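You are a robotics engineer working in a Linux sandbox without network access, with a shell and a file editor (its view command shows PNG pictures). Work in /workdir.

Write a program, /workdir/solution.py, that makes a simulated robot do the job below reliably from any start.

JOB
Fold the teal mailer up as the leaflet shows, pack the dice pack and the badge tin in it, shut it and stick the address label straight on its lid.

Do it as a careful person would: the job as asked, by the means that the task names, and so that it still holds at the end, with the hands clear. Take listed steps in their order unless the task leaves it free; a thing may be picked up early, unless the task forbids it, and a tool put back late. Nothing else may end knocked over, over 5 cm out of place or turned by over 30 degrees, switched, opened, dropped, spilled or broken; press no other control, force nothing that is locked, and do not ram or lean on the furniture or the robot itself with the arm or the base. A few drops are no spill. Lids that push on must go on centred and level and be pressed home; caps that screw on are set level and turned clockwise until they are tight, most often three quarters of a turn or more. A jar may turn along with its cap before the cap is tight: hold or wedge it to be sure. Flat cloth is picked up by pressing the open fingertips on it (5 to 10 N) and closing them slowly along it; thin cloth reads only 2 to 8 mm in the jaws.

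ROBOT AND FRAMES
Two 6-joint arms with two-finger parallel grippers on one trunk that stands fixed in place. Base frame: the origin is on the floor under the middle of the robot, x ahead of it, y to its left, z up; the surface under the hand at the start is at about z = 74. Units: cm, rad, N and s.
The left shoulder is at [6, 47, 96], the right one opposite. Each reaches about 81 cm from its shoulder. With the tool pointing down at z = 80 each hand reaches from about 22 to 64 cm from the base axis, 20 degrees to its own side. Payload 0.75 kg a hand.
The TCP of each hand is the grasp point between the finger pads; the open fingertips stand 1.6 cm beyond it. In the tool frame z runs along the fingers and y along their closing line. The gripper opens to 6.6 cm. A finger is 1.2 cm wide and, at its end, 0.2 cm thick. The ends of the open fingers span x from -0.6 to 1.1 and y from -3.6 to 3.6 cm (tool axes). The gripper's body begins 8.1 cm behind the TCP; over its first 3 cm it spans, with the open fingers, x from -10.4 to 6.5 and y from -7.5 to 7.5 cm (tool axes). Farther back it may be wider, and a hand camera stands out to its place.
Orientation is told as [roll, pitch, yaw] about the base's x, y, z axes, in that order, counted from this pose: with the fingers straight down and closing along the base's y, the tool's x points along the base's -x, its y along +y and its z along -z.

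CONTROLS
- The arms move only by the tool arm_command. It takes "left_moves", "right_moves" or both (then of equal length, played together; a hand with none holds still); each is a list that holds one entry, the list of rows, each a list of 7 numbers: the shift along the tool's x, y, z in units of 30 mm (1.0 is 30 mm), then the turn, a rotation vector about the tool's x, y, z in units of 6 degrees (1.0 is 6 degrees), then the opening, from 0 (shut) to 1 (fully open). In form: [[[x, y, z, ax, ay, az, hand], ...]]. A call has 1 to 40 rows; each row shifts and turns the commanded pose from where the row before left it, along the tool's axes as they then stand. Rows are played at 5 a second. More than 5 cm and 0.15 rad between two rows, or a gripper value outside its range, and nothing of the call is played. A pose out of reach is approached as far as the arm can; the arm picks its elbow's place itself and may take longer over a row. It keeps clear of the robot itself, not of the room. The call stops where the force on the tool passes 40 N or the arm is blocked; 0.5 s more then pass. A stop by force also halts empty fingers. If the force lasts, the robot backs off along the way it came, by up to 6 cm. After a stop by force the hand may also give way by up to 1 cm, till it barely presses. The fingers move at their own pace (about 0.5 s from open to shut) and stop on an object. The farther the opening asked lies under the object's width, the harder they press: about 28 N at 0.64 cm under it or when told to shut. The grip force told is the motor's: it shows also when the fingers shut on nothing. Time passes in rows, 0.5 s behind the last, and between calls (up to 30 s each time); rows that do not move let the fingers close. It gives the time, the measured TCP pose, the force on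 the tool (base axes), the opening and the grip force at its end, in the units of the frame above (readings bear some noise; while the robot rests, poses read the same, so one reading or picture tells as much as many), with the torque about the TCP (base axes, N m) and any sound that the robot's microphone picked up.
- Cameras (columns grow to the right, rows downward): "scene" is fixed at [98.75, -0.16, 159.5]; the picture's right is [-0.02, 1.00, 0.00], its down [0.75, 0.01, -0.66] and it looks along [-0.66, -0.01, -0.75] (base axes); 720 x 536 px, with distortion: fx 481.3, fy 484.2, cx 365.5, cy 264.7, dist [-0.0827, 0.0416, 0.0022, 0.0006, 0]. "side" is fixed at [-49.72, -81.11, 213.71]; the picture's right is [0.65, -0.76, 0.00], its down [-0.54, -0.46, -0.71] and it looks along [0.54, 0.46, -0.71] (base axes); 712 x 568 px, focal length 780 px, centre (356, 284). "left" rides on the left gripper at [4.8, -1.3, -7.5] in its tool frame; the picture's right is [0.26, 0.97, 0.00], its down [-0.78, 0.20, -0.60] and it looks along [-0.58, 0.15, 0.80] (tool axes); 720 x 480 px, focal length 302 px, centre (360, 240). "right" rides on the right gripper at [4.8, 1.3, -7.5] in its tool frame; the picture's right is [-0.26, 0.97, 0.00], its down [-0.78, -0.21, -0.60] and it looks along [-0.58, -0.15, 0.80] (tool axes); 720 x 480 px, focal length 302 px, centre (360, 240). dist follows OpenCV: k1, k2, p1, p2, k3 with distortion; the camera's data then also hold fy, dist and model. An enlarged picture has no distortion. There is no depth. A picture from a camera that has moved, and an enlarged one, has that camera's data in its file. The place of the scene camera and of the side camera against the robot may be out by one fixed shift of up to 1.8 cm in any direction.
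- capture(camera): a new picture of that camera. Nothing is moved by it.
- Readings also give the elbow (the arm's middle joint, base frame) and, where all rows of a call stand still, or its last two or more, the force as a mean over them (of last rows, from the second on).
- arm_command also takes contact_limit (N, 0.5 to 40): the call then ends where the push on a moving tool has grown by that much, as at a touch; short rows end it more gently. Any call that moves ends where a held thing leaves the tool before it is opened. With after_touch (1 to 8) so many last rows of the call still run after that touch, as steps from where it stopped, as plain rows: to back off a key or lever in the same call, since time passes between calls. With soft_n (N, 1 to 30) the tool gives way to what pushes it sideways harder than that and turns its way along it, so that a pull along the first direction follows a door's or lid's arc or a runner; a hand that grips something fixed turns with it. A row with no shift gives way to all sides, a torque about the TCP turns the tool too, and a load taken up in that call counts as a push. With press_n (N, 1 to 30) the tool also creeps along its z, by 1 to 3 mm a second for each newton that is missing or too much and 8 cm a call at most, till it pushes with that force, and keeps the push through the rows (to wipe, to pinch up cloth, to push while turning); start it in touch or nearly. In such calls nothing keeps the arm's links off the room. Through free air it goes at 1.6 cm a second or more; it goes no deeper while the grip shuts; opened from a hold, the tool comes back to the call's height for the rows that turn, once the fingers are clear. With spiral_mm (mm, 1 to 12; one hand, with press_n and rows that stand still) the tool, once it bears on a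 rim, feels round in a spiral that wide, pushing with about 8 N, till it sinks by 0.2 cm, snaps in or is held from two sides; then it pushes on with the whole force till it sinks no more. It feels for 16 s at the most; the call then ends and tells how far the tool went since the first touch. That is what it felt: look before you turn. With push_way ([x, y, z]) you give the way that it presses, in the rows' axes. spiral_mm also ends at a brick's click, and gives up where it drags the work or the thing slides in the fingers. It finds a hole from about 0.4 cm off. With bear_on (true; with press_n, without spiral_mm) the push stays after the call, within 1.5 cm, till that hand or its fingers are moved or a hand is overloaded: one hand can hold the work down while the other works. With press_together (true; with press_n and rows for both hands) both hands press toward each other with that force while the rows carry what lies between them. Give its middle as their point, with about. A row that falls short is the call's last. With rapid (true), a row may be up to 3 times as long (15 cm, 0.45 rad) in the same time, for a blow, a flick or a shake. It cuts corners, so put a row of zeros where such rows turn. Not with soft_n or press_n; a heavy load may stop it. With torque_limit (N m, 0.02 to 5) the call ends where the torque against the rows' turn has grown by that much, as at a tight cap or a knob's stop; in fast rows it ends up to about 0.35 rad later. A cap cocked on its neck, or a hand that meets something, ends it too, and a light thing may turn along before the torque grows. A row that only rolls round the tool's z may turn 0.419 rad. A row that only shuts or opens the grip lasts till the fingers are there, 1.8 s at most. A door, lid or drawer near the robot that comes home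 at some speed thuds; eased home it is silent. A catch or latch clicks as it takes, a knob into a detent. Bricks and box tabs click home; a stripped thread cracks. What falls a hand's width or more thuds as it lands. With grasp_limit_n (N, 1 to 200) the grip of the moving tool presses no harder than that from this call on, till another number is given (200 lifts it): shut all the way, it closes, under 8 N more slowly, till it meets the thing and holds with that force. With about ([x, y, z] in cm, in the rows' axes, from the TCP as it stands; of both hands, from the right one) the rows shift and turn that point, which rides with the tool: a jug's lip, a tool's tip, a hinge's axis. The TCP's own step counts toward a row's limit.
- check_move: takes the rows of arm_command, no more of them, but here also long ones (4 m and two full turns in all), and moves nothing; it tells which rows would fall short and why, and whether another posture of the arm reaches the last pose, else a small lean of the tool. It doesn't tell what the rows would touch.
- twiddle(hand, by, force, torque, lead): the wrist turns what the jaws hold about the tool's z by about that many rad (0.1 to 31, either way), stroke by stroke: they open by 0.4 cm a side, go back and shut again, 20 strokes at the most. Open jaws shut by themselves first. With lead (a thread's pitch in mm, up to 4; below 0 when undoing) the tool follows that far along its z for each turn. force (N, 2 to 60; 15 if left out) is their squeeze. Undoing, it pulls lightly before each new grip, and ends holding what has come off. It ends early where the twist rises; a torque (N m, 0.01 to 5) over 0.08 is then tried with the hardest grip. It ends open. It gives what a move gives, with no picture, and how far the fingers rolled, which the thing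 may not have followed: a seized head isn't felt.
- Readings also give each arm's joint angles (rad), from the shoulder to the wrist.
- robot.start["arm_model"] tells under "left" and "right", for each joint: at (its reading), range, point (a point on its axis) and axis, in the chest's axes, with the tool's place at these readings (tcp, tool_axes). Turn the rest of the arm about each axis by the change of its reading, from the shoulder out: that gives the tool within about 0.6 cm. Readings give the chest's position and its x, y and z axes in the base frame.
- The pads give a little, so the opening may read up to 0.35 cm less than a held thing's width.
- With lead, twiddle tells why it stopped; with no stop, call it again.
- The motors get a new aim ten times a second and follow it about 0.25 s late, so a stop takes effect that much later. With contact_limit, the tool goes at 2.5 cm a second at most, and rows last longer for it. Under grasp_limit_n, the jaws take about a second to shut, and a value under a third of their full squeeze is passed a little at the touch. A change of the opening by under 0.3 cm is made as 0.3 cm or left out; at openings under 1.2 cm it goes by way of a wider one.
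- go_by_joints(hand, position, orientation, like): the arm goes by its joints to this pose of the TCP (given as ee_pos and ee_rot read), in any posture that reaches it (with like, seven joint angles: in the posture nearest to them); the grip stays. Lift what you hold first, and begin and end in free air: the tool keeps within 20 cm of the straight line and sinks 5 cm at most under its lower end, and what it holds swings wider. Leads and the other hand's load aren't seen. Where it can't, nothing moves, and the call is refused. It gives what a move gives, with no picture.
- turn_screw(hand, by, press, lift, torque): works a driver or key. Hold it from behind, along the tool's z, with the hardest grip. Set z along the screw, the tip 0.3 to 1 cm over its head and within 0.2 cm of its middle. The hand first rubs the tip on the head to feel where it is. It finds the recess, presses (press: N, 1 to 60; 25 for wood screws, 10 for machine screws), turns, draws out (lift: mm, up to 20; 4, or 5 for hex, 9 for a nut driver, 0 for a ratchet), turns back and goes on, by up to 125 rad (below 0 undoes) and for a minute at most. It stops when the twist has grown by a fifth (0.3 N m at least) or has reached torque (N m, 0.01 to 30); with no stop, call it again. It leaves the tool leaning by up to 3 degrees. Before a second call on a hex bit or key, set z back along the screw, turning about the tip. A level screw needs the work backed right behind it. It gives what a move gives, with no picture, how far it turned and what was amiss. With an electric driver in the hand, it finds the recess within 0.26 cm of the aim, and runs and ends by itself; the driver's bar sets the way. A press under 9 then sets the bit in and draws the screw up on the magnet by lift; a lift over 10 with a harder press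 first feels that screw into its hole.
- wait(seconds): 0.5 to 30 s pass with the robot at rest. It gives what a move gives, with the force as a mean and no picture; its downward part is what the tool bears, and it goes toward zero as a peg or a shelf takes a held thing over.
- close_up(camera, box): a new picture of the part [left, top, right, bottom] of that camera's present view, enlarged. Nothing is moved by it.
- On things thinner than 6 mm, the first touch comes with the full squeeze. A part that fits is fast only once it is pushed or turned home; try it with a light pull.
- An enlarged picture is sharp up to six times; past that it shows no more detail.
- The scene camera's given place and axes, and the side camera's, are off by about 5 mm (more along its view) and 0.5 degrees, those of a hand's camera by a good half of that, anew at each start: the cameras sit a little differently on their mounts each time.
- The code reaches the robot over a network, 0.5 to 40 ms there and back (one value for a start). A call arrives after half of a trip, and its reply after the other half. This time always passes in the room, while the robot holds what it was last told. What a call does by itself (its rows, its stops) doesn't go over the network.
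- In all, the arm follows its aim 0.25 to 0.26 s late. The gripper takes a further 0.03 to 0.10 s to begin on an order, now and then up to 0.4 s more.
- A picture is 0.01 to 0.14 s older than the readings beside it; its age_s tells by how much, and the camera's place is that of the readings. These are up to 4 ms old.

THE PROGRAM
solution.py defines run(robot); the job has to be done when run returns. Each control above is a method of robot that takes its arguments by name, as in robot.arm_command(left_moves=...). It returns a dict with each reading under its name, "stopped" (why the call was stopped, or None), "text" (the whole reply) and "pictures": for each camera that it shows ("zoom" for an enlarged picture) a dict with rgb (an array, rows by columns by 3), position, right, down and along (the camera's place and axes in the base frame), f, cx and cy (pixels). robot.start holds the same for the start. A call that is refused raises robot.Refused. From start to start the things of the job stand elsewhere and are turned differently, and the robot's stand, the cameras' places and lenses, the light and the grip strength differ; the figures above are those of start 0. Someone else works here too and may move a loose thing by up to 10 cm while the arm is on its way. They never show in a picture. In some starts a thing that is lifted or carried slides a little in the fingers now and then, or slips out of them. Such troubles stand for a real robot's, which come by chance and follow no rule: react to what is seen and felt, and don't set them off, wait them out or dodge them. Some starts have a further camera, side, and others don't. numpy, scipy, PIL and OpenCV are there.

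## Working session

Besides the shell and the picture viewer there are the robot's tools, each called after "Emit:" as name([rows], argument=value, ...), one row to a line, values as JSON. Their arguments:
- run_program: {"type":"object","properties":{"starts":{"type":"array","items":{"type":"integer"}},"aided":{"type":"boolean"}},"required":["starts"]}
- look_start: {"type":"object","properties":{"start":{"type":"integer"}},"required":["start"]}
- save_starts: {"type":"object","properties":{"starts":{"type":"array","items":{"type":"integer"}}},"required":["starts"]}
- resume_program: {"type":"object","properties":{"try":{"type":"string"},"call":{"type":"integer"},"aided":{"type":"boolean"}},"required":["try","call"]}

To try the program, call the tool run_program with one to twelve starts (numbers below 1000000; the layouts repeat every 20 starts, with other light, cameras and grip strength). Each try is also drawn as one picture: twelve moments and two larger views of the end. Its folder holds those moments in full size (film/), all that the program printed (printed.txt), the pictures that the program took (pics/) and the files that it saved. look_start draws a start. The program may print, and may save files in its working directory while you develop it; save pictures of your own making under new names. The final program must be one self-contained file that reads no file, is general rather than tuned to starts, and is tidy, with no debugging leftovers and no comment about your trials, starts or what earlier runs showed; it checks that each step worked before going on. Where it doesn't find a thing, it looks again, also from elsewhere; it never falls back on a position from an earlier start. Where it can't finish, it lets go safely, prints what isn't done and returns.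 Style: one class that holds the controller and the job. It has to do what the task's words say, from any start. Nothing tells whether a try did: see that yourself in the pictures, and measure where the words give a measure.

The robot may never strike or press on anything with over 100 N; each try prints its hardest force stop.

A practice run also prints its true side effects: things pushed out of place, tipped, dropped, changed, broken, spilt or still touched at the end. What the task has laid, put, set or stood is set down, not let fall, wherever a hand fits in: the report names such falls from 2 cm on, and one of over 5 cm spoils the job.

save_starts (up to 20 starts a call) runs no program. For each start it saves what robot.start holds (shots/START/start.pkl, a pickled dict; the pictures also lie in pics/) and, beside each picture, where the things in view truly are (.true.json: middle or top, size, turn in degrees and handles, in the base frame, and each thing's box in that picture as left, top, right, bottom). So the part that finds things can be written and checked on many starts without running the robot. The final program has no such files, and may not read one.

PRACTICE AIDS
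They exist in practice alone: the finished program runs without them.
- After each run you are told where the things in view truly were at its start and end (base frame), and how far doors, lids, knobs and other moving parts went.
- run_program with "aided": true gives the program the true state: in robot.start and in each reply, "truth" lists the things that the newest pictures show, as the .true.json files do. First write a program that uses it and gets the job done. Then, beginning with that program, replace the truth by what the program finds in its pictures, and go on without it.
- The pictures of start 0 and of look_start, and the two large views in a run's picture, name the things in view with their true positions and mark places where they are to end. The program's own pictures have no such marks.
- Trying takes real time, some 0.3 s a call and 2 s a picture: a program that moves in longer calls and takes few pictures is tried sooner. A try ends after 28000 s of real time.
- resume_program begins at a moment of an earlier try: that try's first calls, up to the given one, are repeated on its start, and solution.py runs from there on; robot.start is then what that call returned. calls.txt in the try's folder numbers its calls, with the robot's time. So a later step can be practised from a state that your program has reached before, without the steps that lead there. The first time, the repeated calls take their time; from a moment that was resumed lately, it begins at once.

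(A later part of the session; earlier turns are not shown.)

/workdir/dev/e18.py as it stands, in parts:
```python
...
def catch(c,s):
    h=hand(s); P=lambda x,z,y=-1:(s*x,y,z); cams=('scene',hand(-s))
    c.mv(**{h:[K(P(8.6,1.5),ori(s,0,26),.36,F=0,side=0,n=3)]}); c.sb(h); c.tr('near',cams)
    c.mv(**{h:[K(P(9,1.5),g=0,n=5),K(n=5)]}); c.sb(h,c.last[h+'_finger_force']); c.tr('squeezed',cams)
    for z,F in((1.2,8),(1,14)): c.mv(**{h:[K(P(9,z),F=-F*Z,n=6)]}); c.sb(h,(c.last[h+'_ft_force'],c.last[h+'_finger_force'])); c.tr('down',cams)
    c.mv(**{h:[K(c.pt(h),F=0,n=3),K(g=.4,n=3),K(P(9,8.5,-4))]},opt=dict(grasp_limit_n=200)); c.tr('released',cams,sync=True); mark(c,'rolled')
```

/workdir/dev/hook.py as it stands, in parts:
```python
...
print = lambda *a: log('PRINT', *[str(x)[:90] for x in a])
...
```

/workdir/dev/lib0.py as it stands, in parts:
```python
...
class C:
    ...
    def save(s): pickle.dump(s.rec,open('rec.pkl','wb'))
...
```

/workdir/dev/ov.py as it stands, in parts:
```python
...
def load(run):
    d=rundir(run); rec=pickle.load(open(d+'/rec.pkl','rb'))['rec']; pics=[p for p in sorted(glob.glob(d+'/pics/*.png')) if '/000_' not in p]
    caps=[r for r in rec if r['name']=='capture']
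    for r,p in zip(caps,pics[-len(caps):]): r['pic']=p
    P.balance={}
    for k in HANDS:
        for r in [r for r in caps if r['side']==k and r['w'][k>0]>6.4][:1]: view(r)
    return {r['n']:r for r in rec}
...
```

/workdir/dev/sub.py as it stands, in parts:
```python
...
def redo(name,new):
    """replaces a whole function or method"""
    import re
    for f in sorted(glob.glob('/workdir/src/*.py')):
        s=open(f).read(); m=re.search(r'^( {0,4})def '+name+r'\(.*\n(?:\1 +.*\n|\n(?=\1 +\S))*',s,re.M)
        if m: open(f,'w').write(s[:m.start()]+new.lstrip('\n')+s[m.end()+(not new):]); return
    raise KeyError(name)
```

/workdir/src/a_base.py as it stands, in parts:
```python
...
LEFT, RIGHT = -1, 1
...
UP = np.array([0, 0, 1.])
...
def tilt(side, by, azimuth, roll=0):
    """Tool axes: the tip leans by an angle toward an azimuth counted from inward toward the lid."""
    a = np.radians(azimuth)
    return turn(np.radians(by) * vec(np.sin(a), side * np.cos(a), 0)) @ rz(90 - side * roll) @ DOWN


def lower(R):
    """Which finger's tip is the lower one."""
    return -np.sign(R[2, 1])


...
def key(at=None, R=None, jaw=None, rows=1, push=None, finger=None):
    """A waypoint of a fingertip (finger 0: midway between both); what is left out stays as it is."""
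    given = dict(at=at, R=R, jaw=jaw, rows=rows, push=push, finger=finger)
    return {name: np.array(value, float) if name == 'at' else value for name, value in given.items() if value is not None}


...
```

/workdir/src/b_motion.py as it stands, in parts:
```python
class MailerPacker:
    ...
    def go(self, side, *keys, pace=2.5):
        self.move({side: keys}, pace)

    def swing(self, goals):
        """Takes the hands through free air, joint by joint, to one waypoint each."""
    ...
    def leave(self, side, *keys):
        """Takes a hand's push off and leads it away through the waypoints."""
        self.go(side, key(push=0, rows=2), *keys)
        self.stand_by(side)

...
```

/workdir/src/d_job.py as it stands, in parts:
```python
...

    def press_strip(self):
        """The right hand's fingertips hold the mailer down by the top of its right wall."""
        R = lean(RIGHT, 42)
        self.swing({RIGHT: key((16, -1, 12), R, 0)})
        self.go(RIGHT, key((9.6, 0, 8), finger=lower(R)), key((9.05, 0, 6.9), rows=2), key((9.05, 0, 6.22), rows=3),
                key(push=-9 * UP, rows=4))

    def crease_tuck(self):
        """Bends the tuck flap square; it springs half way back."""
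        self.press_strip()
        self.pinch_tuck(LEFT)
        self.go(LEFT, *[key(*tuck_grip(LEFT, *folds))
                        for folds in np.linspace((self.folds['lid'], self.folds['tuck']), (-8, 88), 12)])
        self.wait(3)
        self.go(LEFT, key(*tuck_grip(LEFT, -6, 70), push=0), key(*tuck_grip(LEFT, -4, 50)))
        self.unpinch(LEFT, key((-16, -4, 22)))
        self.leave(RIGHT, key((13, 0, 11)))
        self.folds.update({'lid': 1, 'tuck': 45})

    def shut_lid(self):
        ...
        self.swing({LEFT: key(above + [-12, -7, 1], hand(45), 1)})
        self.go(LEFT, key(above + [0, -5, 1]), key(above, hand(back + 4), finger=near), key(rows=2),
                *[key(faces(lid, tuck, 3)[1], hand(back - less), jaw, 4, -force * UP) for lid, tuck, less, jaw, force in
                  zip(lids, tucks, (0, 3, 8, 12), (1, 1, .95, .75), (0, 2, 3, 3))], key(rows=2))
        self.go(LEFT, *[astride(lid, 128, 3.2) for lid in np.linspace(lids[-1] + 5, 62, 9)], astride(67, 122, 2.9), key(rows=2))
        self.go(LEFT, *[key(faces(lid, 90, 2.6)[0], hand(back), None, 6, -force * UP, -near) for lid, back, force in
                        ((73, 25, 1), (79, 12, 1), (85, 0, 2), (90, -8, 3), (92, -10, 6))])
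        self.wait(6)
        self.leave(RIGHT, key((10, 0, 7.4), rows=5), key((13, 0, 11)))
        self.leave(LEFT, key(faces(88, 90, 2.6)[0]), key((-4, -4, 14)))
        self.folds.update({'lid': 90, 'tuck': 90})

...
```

```bash
cd /workdir && dev/l 080_start47 12 13 | cut -c1-200; python3 - <<'E'
import pickle,glob,numpy as np
rec=pickle.load(open('runs/080_start47/rec.pkl','rb'))['rec']
print([r['n'] for r in rec if r['where'].startswith('press_strip')])
for d in sorted(glob.glob('/workdir/runs/080_*')):
    rec=pickle.load(open(d+'/rec.pkl','rb'))['rec']
    print(d[-7:],end=' ')
    for r in rec:
        if r['name']=='wait' and ('shut_lid' in r['where'] or 'crease_tuck' in r['where']): print(r['where'][:9],np.round(r['tip'][1],2),np.round(r['F'][1]),end=' | ')
    print()
E
dev/rd 080_start47 318 332; ls runs/080_start47/pics/*png | tail -6
```

```text
/workdir/runs/080_start47
== 12 folding the wings @298 t=784 cpu=72
310 leave [-0.1 0 -0.6] 371 83 18 | l 1/-1 llw 103/99
322 leave [-0.2 0.1 -0.1] 385 81 20 | l 3/2 rlw 99/100
== 13 shutting the lid @322 t=860 cpu=76
336 leave [-0.5 3.4 -0.3] 64 31 69 | fw 85/90 bw 77/89 l 42/-3 tf -16/47 llw 108/98 rwt 90/82 riw 90/98
PRINT Trying again: the mailer does not look as expected
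347 shut [2.0 0.1 -81.1] 40 16 38 | l 50/-1 tf 34/47 rlw 100/93 rwt 90/76 riw 90/104
PRINT Not done: shutting the lid sticking the label on (the mailer does not look as expected).
END 353 t 944.2
[324]
start40 wait<crea [8.87 0.24 6.17] [-0.  1. 15.] | wait<shut [9.09 0.24 6.14] [ 3.  2. 13.] | 
start41 wait<crea [8.93 0.06 6.18] [-1.  0. 16.] | wait<shut [8.96 0.04 6.17] [ 1.  2. 14.] | 
start42 wait<crea [ 9.87 -0.39  4.84] [3. 1. 3.] | wait<shut [9.48 0.2  5.86] [ 0. -0. 13.] | 
start44 wait<crea [9.23 0.01 6.14] [-2. -1. 13.] | wait<shut [ 9.29 -0.    5.98] [-3. -2. 13.] | 
start45 wait<crea [9.56 0.39 6.04] [ 1.  1. 10.] | wait<shut [9.49 0.31 5.96] [ 0. -2. 13.] | 
start46 wait<crea [8.97 0.16 6.23] [-1.  0. 15.] | wait<shut [9.   0.3  6.19] [ 3.  3. 13.] | 
start47 wait<crea [8.89 0.25 6.08] [-0. -0. 15.] | 
start59 wait<crea [9.07 0.02 6.11] [-2. -0. 13.] | wait<shut [9.11 0.07 6.06] [ 0. -0. 12.] | 
318 swing 852 | L w0.21 F 2 -2 10 @ -2.5 5.3 18.3 e 0.0 0.1 -0.3 | R w6.55 F 9 6 -4 @ 18.9 -3.3 21.7 e -0.2 0.2 -0.3
319 leave 856 | L w3.27 F 10 -9 2 @ -16.7 -2.2 23.1 e 0.3 -0.2 0.1 | R w6.55 F 8 4 -4 @ 19.0 -3.5 21.7 e -0.1 0.1 -0.3
320 swing 860 | L w6.55 F 11 -3 -2 @ -18.6 -4.5 22.1 e 0.2 -0.1 0.1 | R w6.55 F 6 5 -4 @ 19.0 -3.5 21.8 e -0.1 0.0 -0.2
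323 swing 863 | L w6.55 F 7 -1 -1 @ -18.7 -4.2 22.1 e 0.2 -0.1 0.1 | R w0.00 F -7 -5 3 @ 16.0 -0.8 11.8 e -0.0 0.2 -0.2
324 press_strip 866 | L w6.55 F 6 -2 -1 @ -18.7 -4.2 22.1 e 0.2 -0.1 0.1 | R w0.00 F -2 -1 14 @ 8.9 0.2 6.1 e -0.2 0.2 -0.1
325 swing 870 | L w5.26 F -8 7 -4 @ -19.6 -2.6 24.4 e 0.2 -0.1 -0.1 | R w0.00 F -2 -1 15 @ 8.9 0.2 6.1 e -0.2 0.2 -0.2
326 pinch_tuck 872 | L w5.26 F -10 10 -5 @ -11.7 2.0 25.0 e 0.0 -0.1 0.0 | R w0.00 F -2 -2 14 @ 8.9 0.2 6.1 e -0.2 0.2 -0.2
327 pinch 876 | L w0.21 F 1 -0 10 @ -2.4 4.9 18.5 e 0.1 0.1 -0.1 | R w0.00 F -2 -1 14 @ 8.9 0.2 6.1 e -0.1 0.2 -0.2
328 crease_tuck 882 | L w0.23 F 2 -5 13 @ -2.4 4.6 16.7 e 0.1 -0.2 -0.1 | R w0.00 F -2 -1 15 @ 8.9 0.3 6.1 e -0.2 0.3 -0.1
329 wait 885 | L w0.23 F 1 -3 14 @ -2.4 4.5 16.7 e 0.1 -0.2 -0.1 | R w0.00 F -0 -0 15 @ 8.9 0.3 6.1 e -0.2 0.3 -0.1
330 crease_tuck 887 | L w0.21 F -0 -0 -9 @ -2.3 4.6 17.8 e 0.2 -0.0 -0.1 | R w0.00 F -2 -0 15 @ 8.9 0.3 6.1 e -0.2 0.3 -0.1
331 leave 890 | L w3.27 F 4 -10 -0 @ -15.7 -4.1 22.1 e 0.3 -0.1 0.1 | R w0.00 F -2 -1 16 @ 8.9 0.3 6.1 e -0.2 0.3 -0.1
332 swing 898 | L w6.57 F -0 -1 2 @ -18.8 -4.1 22.0 e 0.2 -0.1 -0.0 | R w0.00 F -1 -0 16 @ 8.9 0.2 6.1 e -0.2 0.2 -0.1
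runs/080_start47/pics/382_left.png
runs/080_start47/pics/383_right.png
runs/080_start47/pics/390_left.png
runs/080_start47/pics/391_right.png
runs/080_start47/pics/393_left.png
runs/080_start47/pics/394_right.png
```

```bash
cd /workdir && python3 -c "
from PIL import Image
d='runs/080_start47/pics/'
im=Image.new('RGB',(1440,480))
im.paste(Image.open(d+'383_right.png'),(0,0))
im.paste(Image.open(d+'394_right.png'),(720,0))
im.save('v/a.png')"
```

```text
(no output)
```

View /workdir/v/a.png

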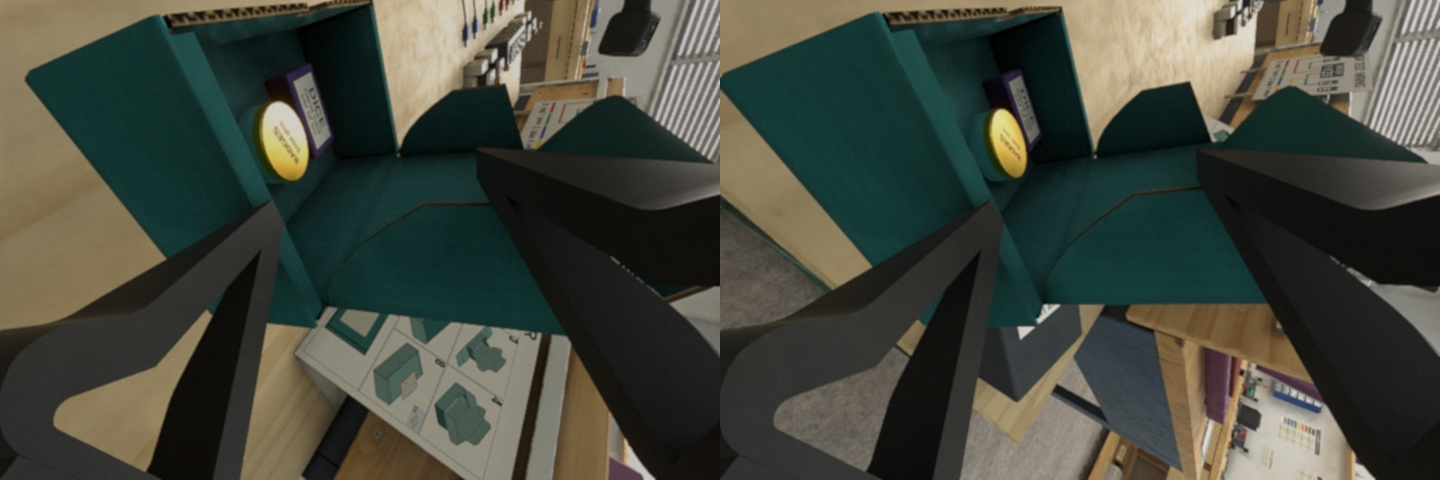

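```bash
cd /workdir; python3 - <<'E'
import sys; sys.path.insert(0,'dev'); from sub import *
redo('press_strip','''    def press_strip(self):
        """The right hand holds the mailer down by the top of its right wall, with the flat of a finger, which cannot catch."""
        R = tilt(RIGHT, 72, 12)
        self.swing({RIGHT: key((15, -2, 12), R, 0)})
        self.go(RIGHT, key((9.4, -1, 8), finger=lower(R)), key((8.85, -1, 7), rows=2), key((8.85, -1, 6.35), rows=3),
                key(push=-9 * UP, rows=4))

    def release_strip(self):
        self.leave(RIGHT, key((9.6, -1, 7.4), rows=5), key((13, -2, 11)))
''')
sub("        self.leave(RIGHT, key((10, 0, 7.4), rows=5), key((13, 0, 11)))\n","        self.release_strip()\n")
sub("        self.leave(RIGHT, key((13, 0, 11)))\n","        self.release_strip()\n")
E
python3 dev/dr.py all 2 13 2>&1 | grep -E "strip|hands|FAIL" | cut -c1-200; dev/mk 13 13 080_start47
```

```text
0 press_strip<crease_tuck:1201 12 r.fing/row=1.0@11 r.fing/rwt=1.0@11 r.fing/riw=1.6@11 r.fing/rfe=1.6@8
0 leave<release_strip:562 10 r.fing/rfe=1.6@0 r.fing/row=1.0@0 r.fing/rwt=1.0@0 r.fing/riw=1.6@0
0 press_strip<shut_lid:1201 12 r.fing/row=1.0@11 r.fing/rwt=1.0@11 r.fing/riw=1.6@11 r.fing/rfe=1.6@8
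10 press_strip<crease_tuck:1200 14 r.rail/feeder=1.7@13
10 press_strip<shut_lid:1200 14 r.rail/feeder=1.7@13
080_start47 call 322
```

```bash
cd /workdir; ls; head -c 600 solution.py; cat dev/mk; wc src/*.py
```

```text
cal.pkl
dev
fit0.py
fit1.py
fit2.py
geo.py
pics
rect.py
runs
shots
solution.py
src
start0
t.py
v
"""Folds the teal mailer, packs the dice pack and the badge tin, shuts it and labels its lid.

The work is laid out in the mailer's frame: X along the front wall to the robot's right, Y toward the lid,
Z up from the table (cm, degrees, N). The hand cameras first calibrate both arms on the flat blank; from then
on a hinged model of the blank is fitted to their pictures to follow the mailer and to check every fold.
"""
import re
from contextlib import suppress

import cv2
import numpy as np
from scipy.ndimage import map_coordinates
from scipy.optimize import least_squares
from scipy.spatial.tran#!/usr/bin/env python3
# mk final | mk [first last [run]]  (run: resume from that run's mark of stage first)
import sys,glob,pickle,base64
src=''.join(open(f).read() for f in sorted(glob.glob('/workdir/src/*.py')))
import os
a=sys.argv[1:]; peek=[int(x) if x.isdigit() else x for x in os.environ.get('PEEK','').split(',') if x]
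if a!=['final']:
    first,last=(int(a[0]),int(a[1])) if a else (0,99); st=''
    if len(a)>2:
        d=glob.glob(f'/workdir/runs/{a[2]}*')[0]; m=pickle.load(open(d+'/rec.pkl','rb'))['marks'][a[3] if len(a)>3 else first]; st=base64.b64encode(pickle.dumps(m)).decode(); print(d.split('/')[-1],'call',m['n'])
    src+=open('/workdir/dev/hook.py').read()+f'\nSTATE={st!r}\nFIRST,LAST,VERBOSE={first},{last},0\nPEEK={peek!r}\n'
if os.environ.get('X') and a!=['final']: src+=open('/workdir/dev/'+os.environ['X']+'.py').read()
open('/workdir/solution.py','w').write(src); compile(src,'solution.py','exec')
  361  2442 16051 src/a_base.py
  225  1322 11013 src/b_motion.py
  267  1784 15332 src/c_vision.py
  722  4663 38232 src/d_job.py
 1575 10211 80628 total
```

Emit:
resume_program(try="080_start47", call=322, aided=true)

```text
start 47: the program ran to its end; ended at 980 s after 39 calls; force stops 0; side effects: none; picture: runs/081_start47/film.png
truly, at the start (base frame, cm): teal mailer middle [31.4, 11.4, 74.1], turned -105.0 degrees; dice pack middle [63.4, 46.9, 74.9], turned 8.0 degrees; teal mailer inside top [31.8, 11.3, 74.3], turned -105.0 degrees; badge tin middle [38.7, 37.7, 74.8], turned -76.0 degrees; address label middle [55.1, -38.6, 81.5], turned -109.0 degrees; teal mailer left inner wall middle [36.4, 29.6, 74.1], turned to 0.0 degrees (shut 90.0, open 0.0); teal mailer right back ear middle [36.3, -1.7, 74.1], turned to 0.0 degrees (shut 90.0, open 0.0); teal mailer left wall top middle [35.5, 26.5, 74.1], turned to 0.0 degrees (shut 90.0, open 0.0); teal mailer right wall top middle [27.2, -3.6, 74.1], turned to 0.0 degrees (shut 90.0, open 0.0); teal mailer right outer wall middle [28.1, -0.4, 74.1], turned to -0.0 degrees (shut 90.0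, open 0.0); teal mailer right inner wall middle [26.4, -6.7, 74.1], turned to 0.0 degrees (shut 90.0, open 0.0); teal mailer right lid wing middle [44.6, -3.0, 74.1], turned to 0.0 degrees (shut 90.0, open 0.0); teal mailer left outer wall middle [34.6, 23.3, 74.1], turned to -0.0 degrees (shut 90.0, open 0.0); teal mailer left back ear middle [42.3, 20.2, 74.1], turned to 0.0 degrees (shut 90.0, open 0.0); teal mailer back wall middle [39.4, 9.2, 74.1], turned to -0.0 degrees (shut 90.0, open 0.0); teal mailer right front ear middle [20.4, 2.7, 74.1], turned to -0.0 degrees (shut 90.0, open 0.0)
truly, at the end (base frame, cm): teal mailer middle [36.6, 2.3, 74.1], turned -91.0 degrees; dice pack middle [36.4, 5.6, 75.2], turned 0.0 degrees; teal mailer inside top [37.0, 2.3, 74.3], turned -91.0 degrees; badge tin middle [36.9, -0.9, 75.1], turned -155.0 degrees; address label middle [55.1, -38.6, 81.5], turned -109.0 degrees; teal mailer left wall top middle [36.7, 11.3, 80.0], turned to 92.5 degrees (shut 90.0, open 0.0); teal mailer left front ear middle [33.7, 11.3, 77.0], turned to 89.5 degrees (shut 90.0, open 0.0); teal mailer left outer wall middle [36.7, 11.7, 77.1], turned to 89.5 degrees (shut 90.0, open 0.0); teal mailer left lid wing middle [36.8, 10.2, 77.7], turned to 98.5 degrees (shut 90.0, open 0.0); teal mailer left inner wall middle [36.7, 10.9, 77.1], turned to 86.8 degrees (shut 90.0, open 0.0); teal mailer right wall top middle [36.5, -6.7, 80.0], turned to 93.7 degrees (shut 90.0, open 0.0); teal mailer left back ear middle [39.7, 11.3, 76.9], turned to 89.5 degrees (shut 90.0, open 0.0); teal mailer right outer wall middle [36.5, -7.1, 77.1], turned to 89.5 degrees (shut 90.0, open 0.0); teal mailer right front ear middle [33.5, -6.7, 77.0],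 turned to 89.5 degrees (shut 90.0, open 0.0); teal mailer right inner wall middle [36.5, -6.3, 77.1], turned to 85.6 degrees (shut 90.0, open 0.0); teal mailer right lid wing middle [36.7, -5.5, 77.7], turned to 99.9 degrees (shut 90.0, open 0.0)
truly, parts that move: teal mailer left inner wall turns from 90 (shut) to 0 (open) degrees: 0 at the start, -0.1 to 110.2 on the way, 86.8 at the end; teal mailer right back ear turns from 90 (shut) to 0 (open) degrees: 0 at the start, -76.2 to 157.9 on the way, 89.5 at the end; teal mailer left wall top turns from 90 (shut) to 0 (open) degrees: 0 at the start, -0.4 to 94.8 on the way, 92.5 at the end; teal mailer right wall top turns from 90 (shut) to 0 (open) degrees: 0 at the start, -0.7 to 99.1 on the way, 93.7 at the end; teal mailer right outer wall turns from 90 (shut) to 0 (open) degrees: -0 at the start, -2.6 to 90.4 on the way, 89.5 at the end; teal mailer right inner wall turns from 90 (shut) to 0 (open) degrees: 0 at the start, 0 to 109.3 on the way, 85.6 at the end; teal mailer right lid wing turns from 90 (shut) to 0 (open) degrees: 0 at the start, 0 to 172 on the way, 99.9 at the end; teal mailer left outer wall turns from 90 (shut) to 0 (open) degrees: -0 at the start, -0 to 90.4 on the way, 89.5 at the end
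```

```bash
cd /workdir; dev/l; dev/rd . 323 350 | cut -c1-220
```

```text
/workdir/runs/081_start47
== 13 shutting the lid @322 t=860 cpu=0
336 leave [-0.1 0.1 -0.3] 350 84 20 | l -1/-1 tf 52/48
341 STOP row 8 (left hand): the held thing left the tool; the commanded p shut_lid<next_step<shut
345 STOP row 7 (left hand): the held thing left the tool; the commanded p shut_lid<next_step<shut
355 leave [0 0.1 0.5] 385 87 9 | l 86/92 tf 92/88 llw 109/98
PRINT The mailer is folded packed shut and labelled.
END 361 t 980.0
323 swing 863 | L w6.55 F 6 -2 -1 @ -18.7 -4.2 22.1 e 0.2 -0.1 0.1 | R w0.00 F 2 1 5 @ 15.0 -1.8 11.8 e -0.0 0.2 -0.2
324 press_strip 866 | L w6.55 F 6 -1 -2 @ -18.7 -4.2 22.1 e 0.2 -0.1 0.1 | R w0.00 F -5 -5 21 @ 8.7 -0.8 6.3 e -0.2 0.2 -0.1
325 swing 870 | L w5.26 F -8 6 -5 @ -19.5 -2.7 24.4 e 0.2 -0.2 -0.0 | R w0.00 F -4 -4 22 @ 8.6 -0.8 6.3 e -0.2 0.2 -0.1
326 pinch_tuck 872 | L w5.26 F -10 10 -5 @ -11.7 1.9 25.0 e 0.1 -0.2 0.0 | R w0.00 F -4 -4 22 @ 8.6 -0.8 6.2 e -0.2 0.2 -0.1
327 pinch 876 | L w0.21 F 3 -3 11 @ -2.4 4.9 18.7 e 0.1 0.1 0.1 | R w0.00 F -2 -3 20 @ 8.6 -0.8 6.2 e -0.2 0.2 -0.1
328 crease_tuck 882 | L w0.25 F 1 -4 13 @ -2.3 4.4 16.7 e 0.2 -0.3 -0.1 | R w0.00 F -2 -2 20 @ 8.6 -0.8 6.2 e -0.2 0.2 -0.1
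329 wait 885 | L w0.25 F 0 -5 14 @ -2.4 4.4 16.6 e 0.1 -0.3 -0.2 | R w0.00 F -2 -2 20 @ 8.6 -0.8 6.2 e -0.2 0.2 -0.1
330 crease_tuck 887 | L w0.21 F 0 -1 -7 @ -2.3 4.5 17.9 e 0.2 -0.1 0.0 | R w0.00 F -2 -3 20 @ 8.6 -0.8 6.2 e -0.2 0.2 -0.1
331 leave 891 | L w3.31 F 2 -10 0 @ -15.7 -4.0 22.1 e 0.3 -0.0 0.1 | R w0.00 F -1 -2 20 @ 8.6 -0.8 6.2 e -0.2 0.2 -0.1
332 swing 898 | L w6.59 F 2 -2 4 @ -18.8 -4.1 21.9 e 0.2 -0.1 -0.1 | R w0.00 F -1 -2 19 @ 8.6 -0.8 6.1 e -0.2 0.2 -0.2
333 leave 900 | L w6.59 F 1 -1 4 @ -18.8 -4.0 22.0 e 0.2 0.0 -0.0 | R w0.00 F 5 4 -10 @ 12.7 -1.7 10.8 e -0.3 0.3 -0.2
334 swing 904 | L w6.59 F -1 -1 3 @ -18.8 -4.1 21.9 e 0.2 -0.1 -0.1 | R w6.59 F 1 0 -7 @ 18.8 -3.8 21.8 e -0.2 0.2 -0.2
337 swing 910 | L w6.59 F -2 -0 2 @ -18.8 -4.3 21.8 e 0.1 -0.1 -0.2 | R w0.00 F 1 1 4 @ 15.0 -1.8 11.8 e -0.0 0.2 -0.2
338 press_strip 914 | L w6.59 F -1 -0 2 @ -18.7 -4.3 21.8 e 0.2 -0.1 -0.2 | R w0.00 F -4 -5 18 @ 8.7 -0.8 6.2 e -0.2 0.2 -0.2
339 swing 920 | L w6.59 F -4 10 -2 @ -14.3 -2.9 23.6 e 0.2 0.0 0.1 | R w0.00 F -4 -5 19 @ 8.6 -0.8 6.2 e -0.2 0.2 -0.1
340 shut_lid 928 | L w4.96 F -8 8 6 @ -2.4 1.8 15.4 e 0.1 0.2 0.3 | R w0.00 F -2 -3 18 @ 8.6 -0.8 6.2 e -0.3 0.2 -0.1
341 shut_lid 930 | L w2.93 F 2 -4 1 @ -2.3 1.5 13.9 e 0.2 4.1 5.7 | R w0.00 F -0 -2 -1 @ 8.6 -0.8 6.2 e -0.3 0.2 -0.1
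342 jump 931 | L w2.89 F 10 -13 6 @ -2.3 0.9 13.5 e 0.2 3.5 5.3 | R w0.00 F 0 1 -1 @ 8.6 -0.8 6.2 e -0.3 0.2 -0.1
343 jump 932 | L w2.89 F 10 -12 6 @ -2.2 0.9 13.5 e 0.3 3.5 5.3 | R w0.00 F 6 3 12 @ 8.7 -0.7 6.3 e -0.1 0.3 -0.1
344 shut_lid 937 | L w3.40 F 0 -6 4 @ -2.3 -2.5 8.3 e 0.2 0.1 0.2 | R w0.00 F 2 2 14 @ 8.8 -0.7 6.2 e -0.1 0.3 -0.1
345 shut_lid 939 | L w3.14 F 2 -6 2 @ -2.4 -1.7 9.0 e 0.1 0.6 3.0 | R w0.00 F 1 0 -1 @ 8.8 -0.7 6.2 e -0.1 0.3 -0.1
346 jump 940 | L w3.06 F -5 8 2 @ -2.5 -2.1 8.3 e 0.0 0.2 2.4 | R w0.00 F 1 0 -2 @ 8.7 -0.8 6.2 e -0.1 0.2 -0.1
347 jump 941 | L w3.06 F -4 8 3 @ -2.4 -2.1 8.4 e 0.1 0.3 2.5 | R w0.00 F 4 2 14 @ 8.7 -0.8 6.2 e -0.1 0.2 -0.1
348 shut_lid 946 | L w3.02 F -9 10 7 @ -2.6 -2.5 5.7 e -0.1 -0.2 -0.2 | R w0.00 F 4 2 14 @ 8.8 -0.7 6.2 e -0.0 0.3 -0.2
349 wait 953 | L w2.98 F -7 7 5 @ -2.5 -2.5 5.8 e -0.0 -0.2 -0.1 | R w0.00 F 3 1 15 @ 8.8 -0.7 6.3 e -0.1 0.3 -0.1
350 leave 955 | L w2.96 F -6 6 7 @ -2.6 -2.5 5.8 e -0.1 -0.2 -0.1 | R w0.00 F 6 5 -9 @ 12.9 -1.8 11.0 e -0.1 0.2 0.0
```

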